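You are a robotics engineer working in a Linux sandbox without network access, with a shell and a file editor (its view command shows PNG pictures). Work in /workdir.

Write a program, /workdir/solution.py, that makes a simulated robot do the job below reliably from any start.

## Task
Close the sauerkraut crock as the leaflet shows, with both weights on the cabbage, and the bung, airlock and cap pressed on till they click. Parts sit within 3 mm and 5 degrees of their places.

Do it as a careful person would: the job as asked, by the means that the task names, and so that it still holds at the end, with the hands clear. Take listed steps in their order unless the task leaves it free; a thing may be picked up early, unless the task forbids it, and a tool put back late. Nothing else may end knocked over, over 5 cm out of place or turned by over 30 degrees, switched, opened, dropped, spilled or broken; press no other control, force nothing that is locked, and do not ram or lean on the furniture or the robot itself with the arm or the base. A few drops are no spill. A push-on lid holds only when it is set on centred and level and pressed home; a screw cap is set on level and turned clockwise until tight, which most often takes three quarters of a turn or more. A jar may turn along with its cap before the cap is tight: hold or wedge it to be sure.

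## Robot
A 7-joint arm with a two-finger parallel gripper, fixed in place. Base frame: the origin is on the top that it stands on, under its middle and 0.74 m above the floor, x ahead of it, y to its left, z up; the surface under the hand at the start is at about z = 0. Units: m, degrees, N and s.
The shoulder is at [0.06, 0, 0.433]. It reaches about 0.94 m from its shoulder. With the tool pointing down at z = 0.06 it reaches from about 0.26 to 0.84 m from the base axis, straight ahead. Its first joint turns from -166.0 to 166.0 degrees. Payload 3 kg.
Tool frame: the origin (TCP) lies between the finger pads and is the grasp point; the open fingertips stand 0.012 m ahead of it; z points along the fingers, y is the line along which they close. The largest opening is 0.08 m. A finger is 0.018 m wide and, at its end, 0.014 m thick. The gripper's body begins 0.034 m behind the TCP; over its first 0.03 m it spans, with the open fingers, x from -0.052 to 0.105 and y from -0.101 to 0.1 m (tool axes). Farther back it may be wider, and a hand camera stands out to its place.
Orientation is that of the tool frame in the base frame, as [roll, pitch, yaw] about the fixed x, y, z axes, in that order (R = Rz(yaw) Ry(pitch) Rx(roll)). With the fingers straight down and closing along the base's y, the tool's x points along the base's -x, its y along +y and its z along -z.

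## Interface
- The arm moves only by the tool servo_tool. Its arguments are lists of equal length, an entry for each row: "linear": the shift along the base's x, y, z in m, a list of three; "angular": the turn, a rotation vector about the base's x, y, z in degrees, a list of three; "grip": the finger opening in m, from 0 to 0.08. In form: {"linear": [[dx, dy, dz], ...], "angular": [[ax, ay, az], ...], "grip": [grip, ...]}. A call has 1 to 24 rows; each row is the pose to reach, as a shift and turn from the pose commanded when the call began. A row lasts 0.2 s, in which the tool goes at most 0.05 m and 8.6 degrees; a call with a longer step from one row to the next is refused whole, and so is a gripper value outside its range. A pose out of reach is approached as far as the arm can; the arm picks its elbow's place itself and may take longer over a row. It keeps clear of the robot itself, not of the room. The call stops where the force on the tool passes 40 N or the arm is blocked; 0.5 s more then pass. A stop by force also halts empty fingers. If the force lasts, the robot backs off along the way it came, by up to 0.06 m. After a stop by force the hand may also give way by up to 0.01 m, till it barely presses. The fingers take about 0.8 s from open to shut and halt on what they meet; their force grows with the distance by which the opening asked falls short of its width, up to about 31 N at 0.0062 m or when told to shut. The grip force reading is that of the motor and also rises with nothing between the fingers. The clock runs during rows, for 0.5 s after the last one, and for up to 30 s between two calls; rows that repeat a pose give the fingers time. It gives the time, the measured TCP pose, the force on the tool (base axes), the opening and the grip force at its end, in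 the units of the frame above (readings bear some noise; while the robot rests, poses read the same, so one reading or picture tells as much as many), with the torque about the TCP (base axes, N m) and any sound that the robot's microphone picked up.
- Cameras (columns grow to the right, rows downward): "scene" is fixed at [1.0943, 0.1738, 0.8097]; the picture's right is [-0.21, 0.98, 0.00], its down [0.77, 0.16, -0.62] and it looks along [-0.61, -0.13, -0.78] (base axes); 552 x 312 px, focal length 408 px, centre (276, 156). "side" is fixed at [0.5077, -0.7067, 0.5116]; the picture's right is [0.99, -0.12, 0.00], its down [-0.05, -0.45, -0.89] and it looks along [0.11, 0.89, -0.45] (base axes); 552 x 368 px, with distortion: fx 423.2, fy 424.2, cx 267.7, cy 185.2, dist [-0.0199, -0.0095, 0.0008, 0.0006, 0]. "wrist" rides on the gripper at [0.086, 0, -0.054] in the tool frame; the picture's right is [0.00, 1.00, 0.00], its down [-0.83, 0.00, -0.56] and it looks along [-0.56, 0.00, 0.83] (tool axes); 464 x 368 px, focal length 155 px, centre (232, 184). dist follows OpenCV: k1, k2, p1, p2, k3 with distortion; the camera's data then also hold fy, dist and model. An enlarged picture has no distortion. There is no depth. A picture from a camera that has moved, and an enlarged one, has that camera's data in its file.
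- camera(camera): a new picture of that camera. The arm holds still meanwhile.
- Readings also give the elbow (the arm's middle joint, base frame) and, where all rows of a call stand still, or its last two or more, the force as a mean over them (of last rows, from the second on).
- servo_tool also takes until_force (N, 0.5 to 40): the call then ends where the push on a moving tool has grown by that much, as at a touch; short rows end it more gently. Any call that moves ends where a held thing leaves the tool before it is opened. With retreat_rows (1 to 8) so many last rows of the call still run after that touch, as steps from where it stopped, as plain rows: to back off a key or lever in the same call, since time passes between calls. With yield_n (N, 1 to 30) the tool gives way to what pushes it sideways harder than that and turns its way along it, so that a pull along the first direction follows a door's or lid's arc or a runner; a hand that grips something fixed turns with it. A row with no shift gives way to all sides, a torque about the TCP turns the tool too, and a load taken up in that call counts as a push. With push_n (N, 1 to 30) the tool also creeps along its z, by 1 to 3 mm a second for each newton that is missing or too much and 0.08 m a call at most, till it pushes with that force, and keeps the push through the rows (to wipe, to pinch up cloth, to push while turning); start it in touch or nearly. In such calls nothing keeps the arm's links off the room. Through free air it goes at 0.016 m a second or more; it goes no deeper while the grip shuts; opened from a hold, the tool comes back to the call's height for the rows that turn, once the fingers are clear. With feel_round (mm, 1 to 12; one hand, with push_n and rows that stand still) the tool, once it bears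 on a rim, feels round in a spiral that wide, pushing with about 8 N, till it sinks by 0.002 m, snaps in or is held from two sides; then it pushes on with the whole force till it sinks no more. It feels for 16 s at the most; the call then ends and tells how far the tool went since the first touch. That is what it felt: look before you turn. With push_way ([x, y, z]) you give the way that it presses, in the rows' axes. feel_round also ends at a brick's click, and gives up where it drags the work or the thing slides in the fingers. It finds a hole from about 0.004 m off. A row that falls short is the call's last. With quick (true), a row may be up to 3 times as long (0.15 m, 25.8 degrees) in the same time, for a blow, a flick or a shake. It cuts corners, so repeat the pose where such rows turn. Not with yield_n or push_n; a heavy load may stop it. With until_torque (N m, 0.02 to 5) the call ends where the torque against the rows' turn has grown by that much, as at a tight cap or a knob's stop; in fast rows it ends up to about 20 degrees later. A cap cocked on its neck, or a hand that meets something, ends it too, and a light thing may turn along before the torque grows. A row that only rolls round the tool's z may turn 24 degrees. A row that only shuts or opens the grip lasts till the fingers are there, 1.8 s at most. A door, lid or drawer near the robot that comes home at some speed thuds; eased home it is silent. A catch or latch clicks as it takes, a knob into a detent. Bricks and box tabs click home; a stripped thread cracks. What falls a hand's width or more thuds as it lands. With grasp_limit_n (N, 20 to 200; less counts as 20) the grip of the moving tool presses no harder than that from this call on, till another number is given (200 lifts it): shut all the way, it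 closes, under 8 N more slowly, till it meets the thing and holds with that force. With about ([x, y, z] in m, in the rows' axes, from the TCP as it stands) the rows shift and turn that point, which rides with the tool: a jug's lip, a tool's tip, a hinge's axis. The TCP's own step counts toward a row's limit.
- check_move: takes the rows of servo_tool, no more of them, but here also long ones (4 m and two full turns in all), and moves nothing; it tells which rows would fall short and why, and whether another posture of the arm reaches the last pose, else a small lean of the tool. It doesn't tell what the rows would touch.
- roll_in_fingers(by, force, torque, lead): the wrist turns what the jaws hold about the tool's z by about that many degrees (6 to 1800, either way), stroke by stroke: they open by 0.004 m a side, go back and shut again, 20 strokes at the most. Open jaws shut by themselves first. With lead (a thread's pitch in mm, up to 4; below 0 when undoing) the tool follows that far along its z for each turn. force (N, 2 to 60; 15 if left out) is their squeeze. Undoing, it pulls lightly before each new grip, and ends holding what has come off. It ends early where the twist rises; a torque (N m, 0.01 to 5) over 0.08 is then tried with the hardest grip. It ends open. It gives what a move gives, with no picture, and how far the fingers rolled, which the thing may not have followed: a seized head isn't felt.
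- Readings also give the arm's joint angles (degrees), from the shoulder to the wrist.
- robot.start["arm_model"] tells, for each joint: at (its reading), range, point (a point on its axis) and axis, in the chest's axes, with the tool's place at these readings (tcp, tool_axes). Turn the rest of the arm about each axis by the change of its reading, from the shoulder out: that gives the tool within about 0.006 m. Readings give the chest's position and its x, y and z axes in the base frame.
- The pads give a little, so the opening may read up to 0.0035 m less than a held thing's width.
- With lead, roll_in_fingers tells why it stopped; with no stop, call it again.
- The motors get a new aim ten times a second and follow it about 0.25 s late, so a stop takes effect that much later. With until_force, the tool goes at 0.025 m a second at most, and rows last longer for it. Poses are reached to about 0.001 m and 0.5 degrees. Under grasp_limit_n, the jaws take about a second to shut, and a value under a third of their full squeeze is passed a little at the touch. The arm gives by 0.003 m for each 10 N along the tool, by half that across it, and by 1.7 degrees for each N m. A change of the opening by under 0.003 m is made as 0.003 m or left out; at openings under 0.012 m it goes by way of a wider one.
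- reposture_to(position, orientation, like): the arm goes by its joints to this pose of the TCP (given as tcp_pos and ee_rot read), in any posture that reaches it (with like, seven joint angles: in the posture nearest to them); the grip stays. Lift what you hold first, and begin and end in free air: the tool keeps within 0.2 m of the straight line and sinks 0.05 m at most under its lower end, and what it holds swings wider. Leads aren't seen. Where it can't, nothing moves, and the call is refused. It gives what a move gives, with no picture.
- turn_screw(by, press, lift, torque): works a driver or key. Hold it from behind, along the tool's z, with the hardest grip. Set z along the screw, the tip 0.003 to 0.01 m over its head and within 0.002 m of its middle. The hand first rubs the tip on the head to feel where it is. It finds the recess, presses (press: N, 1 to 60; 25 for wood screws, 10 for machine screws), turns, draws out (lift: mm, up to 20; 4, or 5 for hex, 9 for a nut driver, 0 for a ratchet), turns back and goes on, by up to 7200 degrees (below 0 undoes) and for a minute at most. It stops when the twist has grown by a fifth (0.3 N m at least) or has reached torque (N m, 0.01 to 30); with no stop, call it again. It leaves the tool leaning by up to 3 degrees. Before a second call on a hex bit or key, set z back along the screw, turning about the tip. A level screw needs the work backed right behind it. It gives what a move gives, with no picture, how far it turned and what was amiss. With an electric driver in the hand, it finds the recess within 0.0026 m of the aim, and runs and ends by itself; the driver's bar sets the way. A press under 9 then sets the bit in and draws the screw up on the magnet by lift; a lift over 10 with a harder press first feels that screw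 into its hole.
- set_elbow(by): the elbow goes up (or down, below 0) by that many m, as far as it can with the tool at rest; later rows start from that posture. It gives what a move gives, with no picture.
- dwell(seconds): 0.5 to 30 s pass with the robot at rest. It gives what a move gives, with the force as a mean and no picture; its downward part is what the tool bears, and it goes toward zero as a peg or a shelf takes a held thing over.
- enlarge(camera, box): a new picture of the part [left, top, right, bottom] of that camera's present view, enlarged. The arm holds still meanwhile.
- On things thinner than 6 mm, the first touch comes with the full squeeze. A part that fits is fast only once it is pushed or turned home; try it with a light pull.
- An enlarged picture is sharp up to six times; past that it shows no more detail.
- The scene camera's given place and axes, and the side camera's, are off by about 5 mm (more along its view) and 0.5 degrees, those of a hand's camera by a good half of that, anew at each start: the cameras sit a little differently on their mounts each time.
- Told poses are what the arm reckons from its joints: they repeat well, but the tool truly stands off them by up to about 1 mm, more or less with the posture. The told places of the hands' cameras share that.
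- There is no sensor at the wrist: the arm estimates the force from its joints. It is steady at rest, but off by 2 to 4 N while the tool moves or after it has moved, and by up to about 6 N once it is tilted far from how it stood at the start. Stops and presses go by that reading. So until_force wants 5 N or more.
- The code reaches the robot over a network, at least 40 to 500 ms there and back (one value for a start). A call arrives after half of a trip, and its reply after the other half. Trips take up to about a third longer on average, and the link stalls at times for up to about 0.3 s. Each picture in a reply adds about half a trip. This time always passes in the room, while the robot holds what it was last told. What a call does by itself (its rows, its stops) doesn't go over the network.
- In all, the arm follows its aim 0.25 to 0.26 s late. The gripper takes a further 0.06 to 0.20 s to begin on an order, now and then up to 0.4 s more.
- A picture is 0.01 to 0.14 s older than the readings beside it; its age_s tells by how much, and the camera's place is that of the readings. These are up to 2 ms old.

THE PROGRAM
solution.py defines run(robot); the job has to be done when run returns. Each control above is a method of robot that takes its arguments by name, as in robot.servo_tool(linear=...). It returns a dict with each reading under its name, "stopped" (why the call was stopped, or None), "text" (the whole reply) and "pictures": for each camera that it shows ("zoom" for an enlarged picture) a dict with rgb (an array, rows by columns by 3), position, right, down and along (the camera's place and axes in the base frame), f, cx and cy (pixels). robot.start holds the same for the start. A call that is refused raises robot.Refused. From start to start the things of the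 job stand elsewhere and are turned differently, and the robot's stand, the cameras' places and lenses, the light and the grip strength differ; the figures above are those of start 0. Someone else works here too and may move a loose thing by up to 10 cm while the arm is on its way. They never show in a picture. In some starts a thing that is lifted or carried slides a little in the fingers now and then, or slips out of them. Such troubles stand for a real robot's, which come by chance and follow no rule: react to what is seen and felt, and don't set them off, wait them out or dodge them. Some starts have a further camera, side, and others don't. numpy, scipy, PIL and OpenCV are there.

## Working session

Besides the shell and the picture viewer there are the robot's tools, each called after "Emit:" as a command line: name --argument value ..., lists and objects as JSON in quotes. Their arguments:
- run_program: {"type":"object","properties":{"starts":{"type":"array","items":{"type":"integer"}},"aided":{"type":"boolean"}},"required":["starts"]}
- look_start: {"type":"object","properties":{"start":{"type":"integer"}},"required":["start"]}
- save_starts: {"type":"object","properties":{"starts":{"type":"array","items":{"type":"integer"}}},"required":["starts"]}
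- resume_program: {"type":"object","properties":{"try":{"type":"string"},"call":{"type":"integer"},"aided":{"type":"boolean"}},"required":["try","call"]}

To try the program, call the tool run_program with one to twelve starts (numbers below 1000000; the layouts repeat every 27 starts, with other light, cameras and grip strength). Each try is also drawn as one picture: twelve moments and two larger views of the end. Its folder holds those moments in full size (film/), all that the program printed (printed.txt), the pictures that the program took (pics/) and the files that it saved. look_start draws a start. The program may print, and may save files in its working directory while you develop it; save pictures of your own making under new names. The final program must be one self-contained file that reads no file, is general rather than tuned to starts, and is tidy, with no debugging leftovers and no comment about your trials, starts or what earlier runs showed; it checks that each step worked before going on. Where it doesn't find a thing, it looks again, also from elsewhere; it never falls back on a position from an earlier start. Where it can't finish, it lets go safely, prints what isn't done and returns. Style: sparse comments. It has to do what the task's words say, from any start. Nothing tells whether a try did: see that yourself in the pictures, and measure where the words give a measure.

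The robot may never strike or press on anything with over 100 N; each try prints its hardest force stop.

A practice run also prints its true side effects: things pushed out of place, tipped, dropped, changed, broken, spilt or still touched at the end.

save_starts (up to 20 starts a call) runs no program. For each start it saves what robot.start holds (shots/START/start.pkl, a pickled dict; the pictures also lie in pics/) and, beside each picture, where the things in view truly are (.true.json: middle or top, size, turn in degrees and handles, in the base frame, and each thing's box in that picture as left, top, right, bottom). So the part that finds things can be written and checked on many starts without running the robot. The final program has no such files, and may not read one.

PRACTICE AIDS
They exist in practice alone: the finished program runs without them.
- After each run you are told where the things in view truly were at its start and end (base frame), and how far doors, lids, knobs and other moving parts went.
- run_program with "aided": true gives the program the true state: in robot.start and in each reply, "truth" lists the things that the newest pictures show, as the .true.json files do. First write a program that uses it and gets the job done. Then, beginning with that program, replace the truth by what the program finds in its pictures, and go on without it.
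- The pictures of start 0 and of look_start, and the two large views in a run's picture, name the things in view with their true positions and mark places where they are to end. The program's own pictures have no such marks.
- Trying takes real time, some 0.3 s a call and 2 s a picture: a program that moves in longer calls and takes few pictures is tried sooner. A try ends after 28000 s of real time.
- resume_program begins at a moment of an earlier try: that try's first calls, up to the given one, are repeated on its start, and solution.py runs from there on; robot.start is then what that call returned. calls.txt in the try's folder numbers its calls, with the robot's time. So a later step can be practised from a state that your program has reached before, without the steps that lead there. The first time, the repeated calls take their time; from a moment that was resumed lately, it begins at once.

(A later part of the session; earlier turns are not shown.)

```bash
cd /workdir; cat src/a_shapes.py
```

```text
"""Closes the sauerkraut crock: weights, cover, bung, airlock, bell and dust cap, in the leaflet's order.

Parts are found by fitting their known outlines to pictures of the wrist camera. Each is measured before
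the grasp, in the hand and after it is set; the next step is always chosen from what was last seen.
"""
import itertools
from contextlib import suppress

import cv2
import numpy as np
from scipy.linalg import block_diag
from scipy.spatial import ConvexHull
from scipy.spatial.transform import Rotation as Rot

MM = 1e-3
X, Y, Z = np.eye(3)


def unit(v):
    v = np.asarray(v, float)
    return v / (np.linalg.norm(v, axis=-1, keepdims=True) + 1e-12)


def frame(place=(0, 0, 0), R=np.eye(3)):
    place, R = np.asarray(place, float), np.asarray(R, float)
    T = np.zeros(np.broadcast_shapes(place.shape[:-1], R.shape[:-2]) + (4, 4))
    T[..., :3, :3], T[..., :3, 3], T[..., 3, 3] = R, place, 1
    return T


def turn(axis, degrees):
    return frame(R=Rot.from_rotvec(np.radians(degrees)[..., None] * axis).as_matrix())


def inv(T):
    return np.linalg.inv(T)


def apply(T, points):
    return points @ np.swapaxes(T[..., :3, :3], -1, -2) + T[..., None, :3, 3]


def angle(a, b):
    return np.degrees(np.arccos(np.clip((unit(a) * unit(b)).sum(-1), -1, 1)))


def azimuth(v):
    return np.degrees(np.arctan2(v[..., 1], v[..., 0]))


def heading(degrees):
    return turn(Z, degrees)[..., :3, 0]


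def twisted(T, twist, centre):
    """T shifted by twist[:3] and turned by twist[3:] about centre."""
    R = Rot.from_rotvec(twist[..., 3:]).as_matrix()
    return frame(centre + twist[..., :3] - R @ centre, R) @ T


def levelled(T, up=Z):
    """T turned the short way about its origin till its z points along up."""
    return frame(T[:3, 3], Rot.align_vectors([up], [T[:3, 2]])[0].as_matrix() @ T[:3, :3])


def polyline(corners, step=2.5 * MM):
    """Points along a polyline, with their directions."""
    points, ways = [], []
    for a, b in zip(corners[:-1], corners[1:]):
        n = max(1, round(np.linalg.norm(b - a) / step))
        points.append(a + (np.arange(n)[:, None] + .5) / n * (b - a))
        ways.append(np.tile(unit(b - a), (n, 1)))
    return np.vstack(points), np.vstack(ways)


def circle(radius, height, count):
    out = heading(np.arange(count) * 360 / count)
    return out * radius + height * Z, np.cross(Z, out)


def lattice(*values):
    return np.array(list(itertools.product(*values)))


def rays(p, eye):
    return p[:, None] + (eye - p)[:, None] * np.geomspace(.008, .97, 44)[:, None]


class Convex:
    """A convex solid given by its corners (mm)."""

    def __init__(self, corners):
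        self.corners = np.array(corners, float) * MM
        self.planes = np.unique(ConvexHull(self.corners).equations.round(7), axis=0)

    def distance(self, p):
        return (p @ self.planes[:, :3].T + self.planes[:, 3]).max(-1)

    def hides(self, p, eye):
        """Whether the solid, taken a millimetre larger, lies between the points and the eye."""
        a, b = (q @ self.planes[:, :3].T + self.planes[:, 3] - MM for q in (p, eye))
        share = a / np.where(a == b, 1e-12, a - b)
        return np.where(a >= b, share, 0).max(-1).clip(.02) < np.where(a < b, share, 1).min(-1)

    def edges(self, eye):
        return []


def block(*spans):
    return Convex(lattice(*spans))


class Sweep:
    """A profile (mm, anticlockwise: offset, height, crease weight) swept round z or along a convex plan."""
    CELL = .2 * MM

    def __init__(self, profile, plan=None):
        profile = np.array([tuple(p) + (0,) * (3 - len(p)) for p in profile], float)
        self.profile, self.crease = profile[:, :2] * MM, profile[:, 2]
        self.normals = unit(np.roll(self.profile, -1, 0) - self.profile) @ [[0, -1], [1, 0]]
        self.plan = None if plan is None else np.c_[plan, np.zeros(len(plan))] * MM
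        if plan is None:
            self.corners = np.vstack([circle(r, z, 24)[0] for r, z in self.profile])
        else:
            self.sides = np.cross(unit(np.roll(self.plan, -1, 0) - self.plan), Z)
            self.corners = np.vstack([self.plan + z * Z for z in (self.profile[:, 1].min(), self.profile[:, 1].max())])
        section = self.profile - (self.profile[:, :1] == 0) * (plan is None) * np.array([.03, 0])
        self.origin = section.min(0) - .03
        inside = np.zeros(np.ceil((section.max(0) + .03 - self.origin) / self.CELL).astype(int)[::-1], np.uint8)
        cv2.fillPoly(inside, [np.round((section - self.origin) / self.CELL * 16).astype(np.int32)], 1, shift=4)
        self.table = self.CELL * (cv2.distanceTransform(1 - inside, cv2.DIST_L2, 5)
                                  - cv2.distanceTransform(inside, cv2.DIST_L2, 5) + inside)

    def distance(self, p):
        if self.plan is None:
            r = np.hypot(p[..., 0], p[..., 1])
        else:
            r = (p @ self.sides.T - (self.plan * self.sides).sum(1)).max(-1)
        cell = np.round((np.stack([r, p[..., 2]], -1) - self.origin) / self.CELL)
        near = np.clip(cell, 0, np.array(self.table.shape[::-1]) - 1).astype(int)
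        return self.table[near[..., 1], near[..., 0]] + self.CELL * np.linalg.norm(cell - near, axis=-1)

    def edges(self, eye):
        """Outline and crease points seen from eye, as (points, directions, weights)."""
        found = []
        for j, (r, z) in enumerate(self.profile):
            before, after = self.normals[j - 1], self.normals[j]
            if self.plan is None and r > 0:
                p, way = circle(r, z, int(np.clip(2500 * r, 24, 96)))
            elif self.plan is not None and r > -.01:
                p, way = polyline(np.vstack([self.plan, self.plan[0]]), 4 * MM)
                p = p + r * np.cross(way, Z) + z * Z
            else:
                continue
            ray = unit(eye - p)
            a, b = ((ray * (n[0] * np.cross(way, Z) + n[1] * Z)).sum(1) > 0 for n in (before, after))
            convex = before[0] * after[1] > before[1] * after[0]
            found.append((p, way, np.where((a != b) & convex, 1, self.crease[j] * (a & b))))
            r2, z2 = self.profile[(j + 1) % len(self.profile)]
            if self.plan is None and after[0] > .3 and np.hypot(r2 - r, z2 - z) > 3 * MM:
                cosine = (r - after[1] * (eye[2] - z) / after[0]) / max(np.hypot(*eye[:2]), 1e-6)
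                for side in (-1, 1) if abs(cosine) < 1 else ():
                    out = heading(azimuth(eye) + side * np.degrees(np.arccos(cosine)))
                    p, way = polyline([out * r + z * Z, out * r2 + z2 * Z], 2 * MM)
                    found.append((p, way, np.ones(len(p))))
        return found


class Shape:
    """Solids, with marks (points, directions, weight) drawn on them; a weight below 0 is a thin dark line."""

    def __init__(self, solids, marks=()):
        self.solids, self.marks = solids, marks
        self.corners = np.vstack([s.corners for s in solids])
        self.low, self.high = self.corners.min(0), self.corners.max(0)
        self.centre, self.size = (self.low + self.high) / 2, (self.high - self.low).max()

    def distance(self, p, cutoff=.03):
        d = np.full(p.shape[:-1], cutoff)
        near = ((p > self.low - cutoff) & (p < self.high + cutoff)).all(-1)
        if near.any():
            q = p[near]
            d[near] = np.minimum(np.min([s.distance(q) for s in self.solids], 0), cutoff)
        return d

    def edges(self, eye):
        found = [e for s in self.solids for e in s.edges(eye)]
        found += [(p, way, np.full(len(p), weight)) for p, way, weight in self.marks]
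        p, way, weight = (np.concatenate(a) for a in zip(*found))
        return p[weight != 0], way[weight != 0], weight[weight != 0]


def board(a, b):
    return Shape([Sweep([(-90, 0), (0, 0), (0, 7.2), (-.8, 8), (-90, 8)], [(a, -b), (a, b), (-a, b), (-a, -b)])])


def crock():
    solids = [Sweep([(0, 0), (70, 0), (73, 20), (76, 55), (75.2, 80), (73, 102), (75.8, 106.7), (75.9, 113.3),
                     (75.3, 114.4), (74, 115), (68.15, 115, 1), (65, 72), (0, 72)])]
    ridge, crest = (np.array([(x, side * y, z) for side in (-1, 1) for x, y in half[::-side]]) for half, z in
                    ((((73, 27), (86, 16), (89, 10)), 88), (((71, 24), (83, 13.5), (85, 9)), 92)))
    marks = []
    for flip in (1, 1, 1), (-1, -1, 1):
        solids.append(Convex(np.vstack([ridge, crest, crest - 8 * Z]) * flip))
        marks += [polyline(line * flip * MM, 1.5 * MM) + (weight,) for line, weight in ((ridge, 1), (crest, .3))]
    return Shape(solids, marks)


def leaflet():
    face = frame((0, -97 * MM, 0)) @ turn(X, 60)
    lines = [[(u, 15), (u, 275)] for u in (-203, -68, 67, 201)] + [[(-203, v), (201, v)] for v in (15, 100, 188, 275)]
    marks = [polyline(apply(face, np.c_[line, (0, 0)] * MM), .012) + (-.5,) for line in lines]
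    for u, v, *radii in ((-136, 222, 26, 30), (-2, 222, 26, 30), (133, 223, 22, 30), (-2, 127, 19, 23),
                         (-136, 53, 13, 12), (-1, 48, 26, 31), (133, 52, 33, 33), (133, 52, 10, 10)):
        ring = heading(np.arange(0, 361, 20)) * (*radii, 0) + (u, v, 0)
        marks.append(polyline(apply(face, ring * MM), .012) + (1,))
    section = (-97, 0), (56, 265), (62, 263), (98, 0)
    return Shape([Convex([(x, y, z) for x in (-210, 210) for y, z in section])], marks)


COVER = [(11, 0), (63, 0), (64.5, 2), (64.5, 7), (75, 7), (76.2, 7.7), (76.2, 13), (75.5, 14.4), (74, 15), (22, 15),
         (22, 31), (21.7, 32.4, .3), (20.5, 33.2), (16.3, 33.3, .8), (15, 31.6), (14.5, 15), (11, 15)]
BUNG = [(5.1, 0, 1), (12.5, 0), (13.75, 1.9), (15.55, 28, 1), (6.5, 28, .6), (5.15, 26.5, .8)]
HALF_MOON = [(62 * np.cos(a) - 28, 62 * np.sin(a)) for a in np.linspace(-1.5385, 1.5385, 21)]
SHAPES = {
    "crock": crock(),
    "weight": Shape([
        Sweep([(-40, 0), (-1, 0), (-.1, 1.4), (-.1, 11.1, .6), (-1, 12), (-40, 12)], HALF_MOON),
        Sweep([(0, 11), (8.8, 11), (8.8, 12), (10.15, 30.1), (10.1, 30.6, .7), (9.4, 31), (0, 31)])]),
    "cover": Shape([Sweep(COVER)]),
    "bung": Shape([Sweep(BUNG)]),
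    "bung in cover": Shape([Sweep(BUNG), Sweep([(r, z - 15.3, *crease) for r, z, *crease in COVER])]),
    "airlock": Shape([Sweep([(3, 0), (3.8, 0), (4.8, 1.1), (4.8, 18), (8, 18), (8, 20.2), (4.8, 20.2), (4.8, 27.4),
                             (18, 35.4), (19, 37), (19, 88, .6), (17, 88), (17, 37), (3, 29)])],
                     [circle(19 * MM, 58 * MM, 48) + (-1.5,)]),
    "bell": Shape([Sweep([(9.8, 0, 1), (11.4, 0), (11.45, 39.7), (10.8, 41.3, .2), (9.2, 42), (0, 42), (0, 20),
                          (9.8, 20)])]),
    "cap": Shape([Sweep([(20, 0, .7), (22.95, 0), (22.9, 10.2), (22.75, 10.6, .6), (22, 11), (0, 11), (0, 9),
                         (20, 9)])]),
    "socket": Shape([Sweep([(0, 0), (13, 0), (13, 19), (12, 20, .3), (6.5, 20), (5, 18.5, .7), (5, 2), (0, 2)])]),
    "large board": board(85, 150),
    "small board": board(70, 80),
    "leaflet": leaflet(),
    "stand": Shape([block((-210, 145), (-145, 205), (45, 101)),
                    Convex(np.vstack([circle(80, z, 8)[0] + 60 * X for z in (100, 520)]))]),
    "unseen": Shape([block((-1500, 1500), (-1500, 1500), (0, 270))]),
}

PALM = [Convex([(x * s, y * t, z) for s in (-1, 1) for t in (-1, 1)
                for x, y, z in ((18, 96, -34), (22, 103, -44), (32, 104, -100), (32, 104, -135))]),
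        block((-53, -25), (-17, 17), (-87, -46)),
        Convex([(x, y, z) for y in (-13, 13) for x, z in ((97, -45), (111, -67), (90, -84), (74, -61))]),
        Convex([(x, y, z) for y in (-7, 7) for x, z in ((30, -98), (30, -85), (88, -63), (90, -76))])]


def pads(opening):
    """The edges of the dark finger pads that the wrist camera sees, in the tool frame."""
    lines = np.array([[(11.1, 1, 7.4), (11.1, 8, 7.4)], [(-4.4, 1, -8.2), (-4.4, 7, -8.2)],
                      [(11.7, 8.3, -7.2), (11.7, 8.3, 4.4)], [(9.7, 6.95, -8.2), (-2.4, 6.95, -8.2)]]) * MM
    marks = [polyline((line + Y * opening / 2) * (1, side, 1), MM) + (1,) for line in lines for side in (-1, 1)]
    return Shape([block((-1, 1), (-1, 1), (-1, 1))], marks)


def fingers(opening):
    """The two fingers at that opening, in the tool frame."""
    solids = []
    for side in (-1, 1):
        for levels in (((9, 0, 14, 9.5), (6.5, 0, 14, 12), (9, 0, 14, -7)),
                       ((9, 7.5, 15, -7), (10.5, 17, 26, -22), (10.5, 17, 26, -35))):
            solids.append(Convex([(s * x, side * (opening / 2 / MM + y), z) for x, inner, outer, z in levels
                                  for s in (-1, 1) for y in (inner, outer)]))
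    return solids


class Thing:
    def __init__(self, kind, pose=np.eye(4), shape=None):
        self.kind, self.pose, self.shape = kind, pose, shape or SHAPES[kind]
        self.merit, self.bumps, self.clicked = 0, [], False
        self.presses = self.placings = self.pushes = self.offset = 0

    def at(self, pose):
        return Thing(self.kind, pose, self.shape)

    def distance(self, p, cutoff=.03):
        return self.shape.distance((p - self.pose[:3, 3]) @ self.pose[:3, :3], cutoff)

    def outline(self, eye):
        """The edges that the thing itself does not hide from the eye: points, directions and weights."""
        eye = apply(inv(self.pose), eye)[0]
        p, way, weight = self.shape.edges(eye)
        seen = self.shape.distance(rays(p, eye), MM).min(1) > -.35 * MM
        return apply(self.pose, p[seen]), way[seen] @ self.pose[:3, :3].T, weight[seen]

    @property
    def corners(self):
        return apply(self.pose, self.shape.corners)

    @property
    def centre(self):
        return apply(self.pose, self.shape.centre)[0]

    @property
    def top(self):
        return apply(self.pose, self.shape.high * Z)[0]

    @property
    def axis(self):
        return self.pose[:3, 2]


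def clearance(things, p, cutoff=.03):
    d = np.full(p.shape[:-1], cutoff)
    for thing in things:
        d = np.minimum(d, thing.distance(p, cutoff))
    return d
```

```bash
cd /workdir; cat src/b_vision.py src/c_arm.py
```

```text
WRIST_SIZE, WRIST_FOCAL, WRIST_PITCH = np.array([464, 368]), 155, 34.23
MOUNT = frame((.0862, 0, -.0544)) @ turn(Y, -WRIST_PITCH) @ turn(Z, 90)


def sample(image, uv):
    flat = np.asarray(uv, np.float32).reshape(-1, 2)
    padded = np.resize(flat, (-(-len(flat) // 1024), 1024, 2))
    values = cv2.remap(image, padded, None, cv2.INTER_LINEAR, borderMode=cv2.BORDER_REPLICATE)
    return values.reshape(-1, *image.shape[2:])[:len(flat)].reshape(uv.shape[:-1] + image.shape[2:])


class Sight:
    """What the camera would see from a pose; hand is the gripper as it stands, which hides part of that."""

    def __init__(self, camera, hand, focal=WRIST_FOCAL, middle=WRIST_SIZE / 2, size=WRIST_SIZE):
        self.camera, self.hand, self.focal, self.middle, self.size = camera, hand, focal, middle, size

    @property
    def eye(self):
        return self.camera[:3, 3]

    def project(self, p):
        v = (p - self.eye) @ self.camera[:3, :3]
        return self.focal * v[..., :2] / np.maximum(v[..., 2:], 1e-3) + self.middle

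    def contains(self, uv, border=2):
        u, v = uv[..., 0], uv[..., 1]
        return (u > border) & (v > border) & (u < self.size[0] - 1 - border) & (v < self.size[1] - 1 - border)

    def sees(self, p, others=()):
        seen = self.contains(self.project(p))
        if self.hand:
            ends = [apply(inv(self.hand.pose), q) for q in (p, self.eye)]
            seen &= ~np.any([solid.hides(*ends) for solid in self.hand.shape.solids], 0)
        if seen.any():
            seen[seen] = clearance(others, rays(p[seen], self.eye)[:, 8:], 2 * MM).min(1) > .8 * MM
        return seen

    def outline(self, thing, others=()):
        p, way, weight = thing.outline(self.eye)
        seen = self.sees(p, others)
        return p[seen], way[seen], weight[seen]


class View(Sight):
    """A picture that was taken."""

    def __init__(self, rgb, camera, focal, middle, hand=None):
        super().__init__(camera, hand, focal, np.array(middle), np.array(rgb.shape[1::-1]))
        self.smooth = cv2.GaussianBlur(rgb.astype(np.float32), (0, 0), 1.2)
        self.lab = cv2.GaussianBlur(cv2.cvtColor(rgb.astype(np.float32) / 255, cv2.COLOR_RGB2Lab), (0, 0), .8)
        self.gx, self.gy = (cv2.Scharr(self.lab, -1, *d) / 32 for d in ((1, 0), (0, 1)))
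        power = (self.gx ** 2 + self.gy ** 2).sum(2)
        self.faint = .5 + 2.5 * np.sqrt(np.percentile(power[power > 0], 25))
        self.maps = {}

    def colour(self, p):
        """Log red over green, log blue over green and log brightness where the points appear."""
        red, green, blue = np.moveaxis(np.log(sample(self.smooth, self.project(p)) + 4), -1, 0)
        return np.stack([red - green, blue - green, green], -1)

    def ground(self, spot):
        """The tint that most of the table round the spot has."""
        p = spot + np.random.default_rng(0).uniform(-.28, .28, (1500, 3)) * (1, 1, 0)
        return np.median(self.colour(p[self.sees(p)]), 0)[:2]

    def across(self, p, way):
        uv = self.project(p)
        return uv, unit(self.project(p + 1e-4 * way) - uv) @ [[0, -1], [1, 0]]

    def directions(self, blur):
        """Edge direction at each pixel as a doubled angle, about equally strong for all clear edges."""
        if blur not in self.maps:
            xx, yy, xy = ((a * b).sum(2) for a, b in ((self.gx, self.gx), (self.gy, self.gy), (self.gx, self.gy)))
            size = np.sqrt(xx + yy) + 1e-6
            crest = (size / cv2.dilate(size, np.ones((5, 5), np.uint8))) ** 4
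            field = np.dstack([xx - yy, 2 * xy]) * (crest / (size ** 2 + self.faint ** 2))[..., None]
            self.maps[blur] = cv2.GaussianBlur((1.1 * np.hypot(blur, .8) * field).astype(np.float32), (0, 0), blur)
        return self.maps[blur]

    def agreement(self, p, way, blur, shifts=0):
        """How well the picture's edges run along the given ones, also for many shifts of them."""
        n, uv = self.across(p, way)[1], self.project(p + shifts)
        field = sample(self.directions(blur), uv)
        along = field[..., 0] * (n[..., 0] ** 2 - n[..., 1] ** 2) + field[..., 1] * 2 * n[..., 0] * n[..., 1]
        return np.clip(along, -.2, 1) * self.contains(uv)

    def match(self, p, way, weight, reach):
        """For each point the offset (px) to the best edge across it, that edge's clarity, and the normal."""
        uv, n = self.across(p, way)
        t = np.arange(-2 * reach - 1, 2 * reach + 1.01, .5)
        line = uv[:, None] + t[:, None] * n[:, None]
        gx, gy = sample(self.gx, line), sample(self.gy, line)
        nx, ny = n[:, 0, None, None], n[:, 1, None, None]
        size = np.linalg.norm(gx * nx + gy * ny, axis=2) - .7 * np.linalg.norm(gx * ny - gy * nx, axis=2)
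        thin = weight < 0
        if thin.any():
            half = 1.2 + .4 * MM * self.focal / np.linalg.norm(p[0] - self.eye)
            left, mid, right = (sample(self.lab, line[thin] + s * half * n[thin, None])[..., 0] for s in (-1, 0, 1))
            size[thin] = .5 * (left + right - 2 * mid) - .3 * np.abs(left - right)
        a, b, c = size[:, :-2], size[:, 1:-1], size[:, 2:]
        clarity = np.where((b >= a) & (b > c) & (b > 0), b ** 2 / (b ** 2 + self.faint ** 2), 0)
        best = np.arange(len(p)), np.argmax(clarity * b.clip(0) ** .3 * np.exp(-.5 * (t[1:-1] / reach) ** 2), 1)
        shift = .25 * (c - a)[best] / np.maximum((2 * b - a - c)[best], 1e-6)
        return t[1:-1][best[1]] + shift.clip(-.25, .25), clarity[best], n

    def slopes(self, p, n, centre):
        """How far each point moves across its edge (px) for a twist about centre."""
        v = (p - self.eye) @ self.camera[:3, :3]
        g = np.c_[n, -(n * v[:, :2]).sum(1) / v[:, 2]] * self.focal / v[:, 2:] @ self.camera[:3, :3].T
        return np.c_[g, np.cross(p - centre, g)]


def doubt(shift, turning, axes=np.eye(4)):
    """Spread of a pose (mm and degrees along and about the given axes) as a matrix on twists."""
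    return np.kron(np.eye(2), axes[:3, :3]) * np.r_[np.ones(3) * shift * MM, np.radians(np.ones(3) * turning)]


def scatter(thing, views, spread, others, seed):
    """Moves the thing within the spread to where its outline agrees best with the pictures."""
    rng = np.random.default_rng(seed)
    scale = 1.
    for blur in (7, 4, 4, 2, 2):
        draws = rng.normal(size=(400, 6)) * scale
        draws[0] = 0
        moves = twisted(np.eye(4), draws @ spread.T, thing.centre)
        merit = -.002 * (draws ** 2).sum(1)
        for view in views:
            p, way, weight = (a[::2] for a in view.outline(thing, others))
            if len(p):
                fits = view.agreement(apply(moves, p), way @ moves[:, :3, :3].transpose(0, 2, 1), blur)
                merit = merit + fits @ np.abs(weight) / np.abs(weight).sum()
        thing = thing.at(moves[np.argmax(merit)] @ thing.pose)
        scale *= .55
    return thing


def fit(thing, views, spread, others=(), tries=2):
    """Lays the thing's outline on the pictures' edges; spread says how far its pose may be off."""
    starts = [thing] + [scatter(thing, views, spread, others, seed) for seed in range(tries)]
    return max((settle(start, thing, views, spread, others) for start in starts), key=lambda t: t.merit)


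def settle(thing, prior, views, spread, others):
    """Draws the outline onto the nearest edges; each of several pictures may be off by a small shift of its own."""
    count = len(views)
    firmness = block_diag(np.linalg.inv(spread @ spread.T), np.eye(3 * count) / ((.4 if count > 1 else .01) * MM) ** 2)
    slips = np.zeros((count, 3))
    for reach in (4, 3, 2, 1.5, 1):
        centre, rows = thing.centre, []
        for view, slip, which in zip(views, slips, np.eye(count)):
            p, way, weight = view.outline(thing, others)
            if len(p):
                offset, clarity, n = view.match(p + slip, way, weight, reach)
                slopes = view.slopes(p, n, centre)
                rows.append(np.c_[slopes, np.kron(which, slopes[:, :3]), offset, clarity * np.abs(weight)])
        if not rows:
            break
        J, offset, trust = np.split(np.vstack(rows), (-2, -1), 1)
        swing = Rot.from_matrix((thing.pose @ inv(prior.pose))[:3, :3]).as_rotvec()
        drift = np.r_[centre - prior.centre, swing, slips.ravel()][:, None]
        step = 0 * drift
        for _ in range(4):
            w = .15 * trust / (1 + ((offset - J @ step) / (.5 * reach)) ** 2) ** 2
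            step = np.linalg.solve(J.T @ (w * J) + firmness, J.T @ (w * offset) - firmness @ drift)
        thing = thing.at(twisted(thing.pose, step[:6, 0], centre))
        slips += step[6:].reshape(-1, 3)
    thing = thing.at(thing.pose)
    thing.merit = np.mean([support(thing, view, others, slip) for view, slip in zip(views, slips)])
    return thing


def support(thing, view, others=(), slip=0):
    """The share of the thing's outline that lies on edges of the picture."""
    p, way, weight = view.outline(thing, others)
    if len(p) < 8:
        return 0.
    offset, clarity, _ = view.match(p + slip, way, weight, 1)
    return (clarity * np.exp(-.5 * (offset / 1.2) ** 2)) @ np.abs(weight) / (np.abs(weight).sum() + 3)


def lying(step, end=360):
    return turn(Z, np.arange(0, end, step)) @ turn(Y, 90)


FIXTURES = ("crock", "leaflet", "large board", "small board", "socket")
UPRIGHT = np.eye(4)[None]
LEAN = {"cap": .26, "weight": .12, "cover": .08}  # tilt (rad) of a part that rests on a board's edge
RIMS = {"bell": (10.6, 7.5), "cap": (21.5, 18)}  # radii (mm) on a cup's rim and just inside it
BLUE, WOOD = (-.29, .3, .14), (.26, -.36, .15)
# kind: the ways it can rest, its tint against the table's (red, blue, tolerance), points that show the tint
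LOOKS = {
    "crock": (UPRIGHT, (0, -.42, .25), circle(.035, .072, 6)[0]),
    "leaflet": (turn(Z, np.arange(0, 360, 3)) @ frame(.28 * Y), (0, 0, 9), Z[None] * .1),
    "large board": (turn(Z, np.arange(0, 180, 3)), BLUE, lattice((-.075, .075), (-.14, 0, .14), [.008])),
    "small board": (turn(Z, np.arange(0, 180, 5)), BLUE, lattice((-.06, 0, .06), (-.07, .07), [.008])),
    "socket": (UPRIGHT, WOOD, circle(.009, .02, 6)[0]),
    "weight": (turn(Z, np.arange(0, 360, 8)), (.05, -.06, .08), circle(1, .012, 6)[0] * (.017, .04, 1)),
    "cover": (UPRIGHT, WOOD, circle(.05, .015, 6)[0]),
    "bung": (np.vstack([UPRIGHT, lying(20)]), (.85, -.78, .4), circle(.009, .018, 6)[0]),
    "airlock": (np.vstack([UPRIGHT, lying(8)]), (-.09, .09, .13), np.outer(np.linspace(.04, .08, 4), Z)),
    "bell": (np.vstack([UPRIGHT, lying(12, 180)]), (-.01, .03, .09), np.outer(np.linspace(.01, .036, 4), Z)),
    "cap": (np.vstack([UPRIGHT, lying(20, 180)]), (1.2, -.14, .5), circle(.016, .01, 6)[0]),
}


def tinted(thing, view, table, shifts=0):
    """From 0 to 1: whether the picture has the thing's colour where the thing would be."""
    _, (*tint, tolerance), spots = LOOKS[thing.kind]
    off = view.colour(apply(thing.pose, spots) + shifts)[..., :2] - tint
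    off = 0 * off if table is None else off - table
    return (1 / (1 + ((off ** 2).sum(-1) / tolerance ** 2) ** 2)).mean(-1)


def set_down(thing, others, level=0):
    """The thing at the height where it rests on that level, or on something flat under its middle."""
    column = thing.centre * (1, 1, 0) + np.outer(level + np.arange(.5, 25) * MM, Z)
    solid = clearance([t for t in others if "board" in t.kind or t.kind == "cover"], column) < 0
    return thing.at(frame(Z * (column[solid, 2].max(initial=level) - thing.corners[:, 2].min())) @ thing.pose)


def clash(thing, others):
    """How deep the thing would reach into the others."""
    others = [t for t in others if "board" not in t.kind]
    return -min(0, clearance(others, np.linspace(thing.centre, thing.corners, 3)).min())


def seek(kind, view, spot, span, others, table):
    """The likeliest poses of such a thing within a square round the spot and resting at its level, best first."""
    step = np.clip(.06 * SHAPES[kind].size, .0025, .007)
    blur = round(max(1, .7 * step * view.focal / np.linalg.norm(view.eye - spot)), 1)
    tiles = int(np.ceil(span / .18))
    line = np.arange(-span / tiles / 2, span / tiles / 2, step)
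    grid = lattice(line, line, [0])
    guesses = []
    for middle in spot + span * lattice(*[(np.arange(tiles) + .5) / tiles - .5] * 2, [0]):
        free = view.sees(middle + grid + .016 * Z, others) | (kind == "leaflet")
        if "board" in kind:
            free &= clearance(others, middle + grid + 4 * MM * Z) > 0
        shifts = grid[free][:, None]
        for stance in LOOKS[kind][0] if len(shifts) else ():
            thing = Thing(kind, stance)
            foot = np.r_[thing.centre[:2] * (kind != "leaflet"), thing.corners[:, 2].min() - 4 * MM]
            thing = thing.at(frame(middle - foot) @ stance)
            tint = tinted(thing, view, table, shifts)
            likely = np.flatnonzero(tint > .2)
            p, way, weight = thing.outline(view.eye)
            if len(likely) and len(p):
                few = np.linspace(0, len(p) - 1, min(len(p), 70)).astype(int)
                weight = np.abs(weight[few])
                score = view.agreement(p[few], way[few], blur, shifts[likely]) @ weight / weight.sum() * tint[likely]
                guesses.append((score.max(), thing.at(frame(shifts[likely[score.argmax()], 0]) @ thing.pose)))
    found, tried = [], []
    for _, guess in sorted(guesses, key=lambda g: -g[0]):
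        if len(tried) < 8 and sum(np.linalg.norm(guess.centre - c) < 5 * step for c in tried) < 3:
            tried.append(guess.centre)
            fixed = kind in FIXTURES
            spread = doubt((step / MM, step / MM, 1 if fixed else 2.5), (.2, .2, 3) if fixed else 6)
            thing = fit(set_down(guess, others, spot[2]), [view], spread, others, tries=1)
            shown = len(view.outline(thing, others)[0]) / max(1, len(thing.outline(view.eye)[0]))
            thing.merit *= tinted(thing, view, table) ** .5 * min(1, shown / .6)
            if clash(thing, others) < 4 * MM:
                found.append(thing)
    return sorted(found, key=lambda t: -t.merit)


def hollow(thing, height, views, others):
    """Above 0 if this end of a cup shows a rim that is lighter than its inside, below 0 if it shows none."""
    rim, inside = (apply(thing.pose, circle(radius * MM, height, 24)[0]) for radius in RIMS[thing.kind])
    out, contrasts = unit(rim.mean(0) - thing.centre), []
    for view in views:
        if angle(view.eye - rim.mean(0), out) < 68 and view.sees(inside + 2 * MM * out, others).mean() > .8:
            light, dark = (np.log(sample(view.lab, view.project(p))[:, 0] + 5) for p in (rim, inside))
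            contrasts.append(np.sort(light - dark)[6:-2].mean() - .22)
    return max(contrasts, default=0)


def squared(thing):
    """The thing turned to stand or lie exactly, whichever is nearer."""
    stands = abs(thing.axis[2]) > .7
    axis = unit(thing.axis * ((0, 0, 1) if stands else (1, 1, 0)))
    pivot = frame(thing.shape.high * Z if thing.axis[2] > .7 else thing.shape.centre)
    return thing.at(levelled(thing.pose @ pivot, axis) @ inv(pivot))


def best_reading(thing, views, others):
    """Fits the thing anew, also in the other poses that look much the same."""
    if thing.kind == "crock":
        turned = [thing.at(thing.pose @ turn(Z, yaw)) for yaw in range(-88, 92, 4)]
        thing = max(turned, key=lambda t: sum(support(t, view, others) for view in views))
        return fit(thing, views, doubt(2, (.2, .2, 3)), others)
    guesses = [thing]
    if thing.kind in ("bung", "bell", "cap"):
        middle = frame(thing.shape.centre)
        guesses.append(thing.at(thing.pose @ middle @ turn(X, 180) @ inv(middle)))

    def worth(t):
        return t.merit + (t.kind in RIMS and hollow(t, 0, views, others) - hollow(t, t.shape.high[2], views, others))

    resting = max((fit(squared(t), views, doubt(2.5, (.4, .4, 4)), others) for t in guesses), key=worth)
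    guesses += [resting.at(twisted(resting.pose, np.r_[3 * MM * Z, way * LEAN[thing.kind]], resting.centre))
                for way in (circle(1, 0, 6)[0] if thing.kind in LEAN else [])]
    leaning = max((fit(t, views, doubt(2.5, 5), others) for t in guesses + [resting]), key=worth)
    return leaning if worth(leaning) > worth(resting) + .04 else resting


class Arm:
    """Kinematics from the robot's own arm model, for many postures at once."""
    SEEDS = np.radians([[0, 20, 0, 110, 0, 60, 0], [-30, 30, 40, 110, -50, 70, 0], [30, 30, -40, 110, 50, 70, 0],
                        [-20, 30, 20, 110, 80, 70, 0], [20, 30, -20, 110, -80, 70, 0]])
    RADII = np.array([70] * 2 + [60] * 6 + [55] * 3 + [60, 48, 52, 52]) * MM

    def __init__(self, start):
        model, chest = start["arm_model"], np.array(start["chest position"])
        self.at, self.axis, self.point = np.radians(model["at"]), unit(model["axis"]), model["point"] + chest
        self.low, self.high = np.radians(model["range"]).T
        self.tool = frame(model["tcp"] + chest, Rot.from_matrix(np.transpose(model["tool_axes"])).as_matrix())
        self.foot = self.point[0] * (1, 1, 0)
        self.caution = 3 * MM  # extra room for the gripper's body and the links; lessened where nothing else works

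    def forward(self, q):
        """Tool poses, and a point and the direction of each joint's axis."""
        T, points, axes = frame(np.zeros((len(q), 3))), [], []
        for i, (point, axis) in enumerate(zip(self.point, self.axis)):
            points.append(T[:, :3, :3] @ point + T[:, :3, 3])
            axes.append(T[:, :3, :3] @ axis)
            T = T @ twisted(np.eye(4), np.outer(q[:, i] - self.at[i], np.r_[0, 0, 0, axis]), point)
        return T @ self.tool, np.stack(points, 1), np.stack(axes, 1)

    def balls(self, q):
        """Tool poses and the centres of balls that cover the links."""
        T, points, axes = self.forward(q)
        shoulder, elbow, wrist = points[:, 1], points[:, 3], points[:, 5]
        centres = [shoulder + out * axes[:, 2] for out in (.17, .26)] + [elbow + s * axes[:, 3] for s in (-.055, .055)]
        centres += [wrist - back * axes[:, 4] for back in (.35, .29, .23, .17)]
        centres += [wrist + .075 * axes[:, 5] - back * axes[:, 4] for back in (0, .07, .14)]
        centres += [wrist] + [T[:, :3, 3] - back * T[:, :3, 2] for back in (.15, .2, .25)]
        return T, np.stack(centres, 1)

    def strain(self, q):
        """How awkward the postures are, and the slope of that."""
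        low, high = np.maximum(0, .4 - (q - self.low)), np.maximum(0, .4 - (self.high - q))
        w = np.array([0, 0, .5, 0, .15, 0, 0])
        return (w * q ** 2 + 15 * (low ** 2 + high ** 2)).sum(-1), 2 * w * q + 30 * (high - low)

    def solve(self, goals, q, relax=False):
        """Postures for the goals, starting from q; with relax they also drift to less awkward ones."""
        q, steps = np.array(q), 40 if relax else 16
        for k in range(steps):
            T, points, axes = self.forward(q)
            swing = Rot.from_matrix(goals[:, :3, :3] @ T[:, :3, :3].transpose(0, 2, 1)).as_rotvec()
            error = np.c_[goals[:, :3, 3] - T[:, :3, 3], .25 * swing]
            J = np.concatenate([np.cross(axes, T[:, None, :3, 3] - points), .25 * axes], 2)
            drift = -.08 * self.strain(q)[1] * (relax and k < steps - 8)
            rest = error - np.einsum("nij,ni->nj", J, drift)
            A = J.transpose(0, 2, 1) @ J + (1e-4 + .05 * (error ** 2).sum(1))[:, None, None] * np.eye(6)
            step = drift + (J @ np.linalg.solve(A, rest[..., None]))[..., 0]
            q += step / np.maximum(1, np.abs(step).max(1, keepdims=True) / .4)
            wraps = relax and k < 12
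            if wraps:
                middle = (self.low[6] + self.high[6]) / 2
                q[:, 6] = (q[:, 6] - middle + np.pi) % (2 * np.pi) - np.pi + middle
            q[:, :7 - wraps] = np.clip(q, self.low + .03, self.high - .03)[:, :7 - wraps]
        return q, np.linalg.norm(error, axis=1) < .5 * MM

    def postures(self, goals, things):
        """For each goal the least awkward posture that keeps the links clear, and its strain (inf if none)."""
        q, many = np.tile(self.SEEDS, (len(goals), 1)), np.repeat(goals, len(self.SEEDS), 0)
        q[:, 0] += np.radians(azimuth(many[:, :3, 3] - self.foot))
        q, reached = self.solve(many, q, relax=True)
        room = self.link_room(self.balls(q)[1], things)
        cost = np.where(reached & (room > 8 * MM), self.strain(q)[0] + 20 * (.03 - room), np.inf)
        best = cost.reshape(len(goals), -1).argmin(1) + len(self.SEEDS) * np.arange(len(goals))
        return q[best], cost[best]

    def link_room(self, centres, things):
        things = [t for t in things if t.kind not in ("stand", "unseen")]
        room = clearance(things, centres, .12) - 5 * (self.caution + MM)
        return np.minimum((np.minimum(room, centres[..., 2]) - self.RADII).min(-1), .03)


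def skin(solids, step):
    """Points on the surfaces of convex solids."""
    points = []
    for solid in solids:
        for a, b, c in solid.corners[ConvexHull(solid.corners).simplices]:
            n = int(max(np.linalg.norm(b - a), np.linalg.norm(c - a), np.linalg.norm(c - b)) / step) + 2
            points += [a + (i * (b - a) + j * (c - a)) / n for i in range(n + 1) for j in range(n + 1 - i)]
    points = np.vstack([s.corners for s in solids] + [points])
    return points[np.unique(np.round(points / step), axis=0, return_index=True)[1]]


PALM_SKIN = np.vstack([skin(PALM, 14 * MM)] + [s.corners for s in PALM])
FINGER_SKIN = np.vstack([skin(fingers(0), 5 * MM)] + [s.corners for s in fingers(0)])
FINGER_SIDE = np.where(FINGER_SKIN[:, 1:2] < 0, -Y, Y)


def least_distance(points, tools, things, cutoff):
    boxes, least = [(t.corners.min(0) - cutoff, t.corners.max(0) + cutoff) for t in things], np.zeros(len(tools))
    chunk = 40000 // len(points)
    for first in range(0, len(tools), chunk):
        p = apply(tools[first:first + chunk], points)
        low, high = p.min((0, 1)), p.max((0, 1))
        near = [t for t, box in zip(things, boxes) if (box[0] < high).all() and (box[1] > low).all()]
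        least[first:first + chunk] = np.minimum(clearance(near, p, cutoff), p[..., 2]).min(-1)
    return least


def gap(points, tools, things, cutoff=.03):
    """Least distance from these tool-frame points to the things and the table, for each tool pose."""
    flat = tools.reshape(-1, 4, 4)
    least = least_distance(points[::9], flat, things, cutoff)
    free = least > -2 * MM
    least[free] = least_distance(points, flat[free], things, cutoff)
    return least.reshape(tools.shape[:-2])


def facing(yaw, pitch=0):
    """Tool pointing down with its camera toward yaw, then pitched so that the camera rises."""
    return turn(Z, yaw) @ turn(X, 180) @ turn(Y, pitch)


def route(arm, start, goal, room):
    """Postures to pass through so that straight joint moves stay clear; room gives the clearance of postures."""
    ends = np.array([start, goal])
    tools = arm.forward(ends)[0]
    stops = []
    for q, tool in zip(ends, tools):
        bearing = azimuth(tool[:3, 3] - arm.foot)
        ways = np.vstack([Z, Z + heading(bearing + np.arange(0, 360, 90)) / 2, -tool[:3, 2]])
        shifts = np.vstack([up * ways for up in (.05, .12, .22, .34)])
        raised = arm.solve(frame(shifts) @ tool, np.tile(q, (len(shifts), 1)))[0]
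        stops.append([q, *raised, np.r_[np.radians([bearing, 0, 0, 95, 0, 85]), q[6]]])
    tightest, legs = room(ends), {}

    def safety(a, b):
        """The least share of the wanted clearance on this leg; less is wanted near a tight end."""
        key = a.tobytes() + b.tobytes()
        if key not in legs:
            share = .5 - .5 * np.cos(np.linspace(0, np.pi, 4 + int(np.abs(b - a).max() / .035)))
            q = a + np.outer(share, b - a)
            away = np.linalg.norm(arm.forward(q)[0][:, None, :3, 3] - tools[:, :3, 3], axis=2)
            floor = min(0, tightest.min()) - MM
            legs[key] = ((room(q) - floor) / np.minimum(.023, (.7 * (tightest - floor) + .2 * away).min(1))).min()
        return legs[key]

    def length(way):
        moves = np.abs(np.diff([start, *way, goal], axis=0)) @ (1, 1, .7, 1, .4, .4, .2)
        return moves.sum() + .15 * np.count_nonzero(moves)

    ways = sorted(itertools.product(*stops), key=length)
    for need, (a, b) in itertools.product((1, .6, .3), ways):
        if safety(start, a) > need and safety(b, goal) > need and safety(a, b) > max(need, .6):
            return [q for before, q in zip((start, a, b), (a, b, goal)) if (q != before).any()]
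    return None
```

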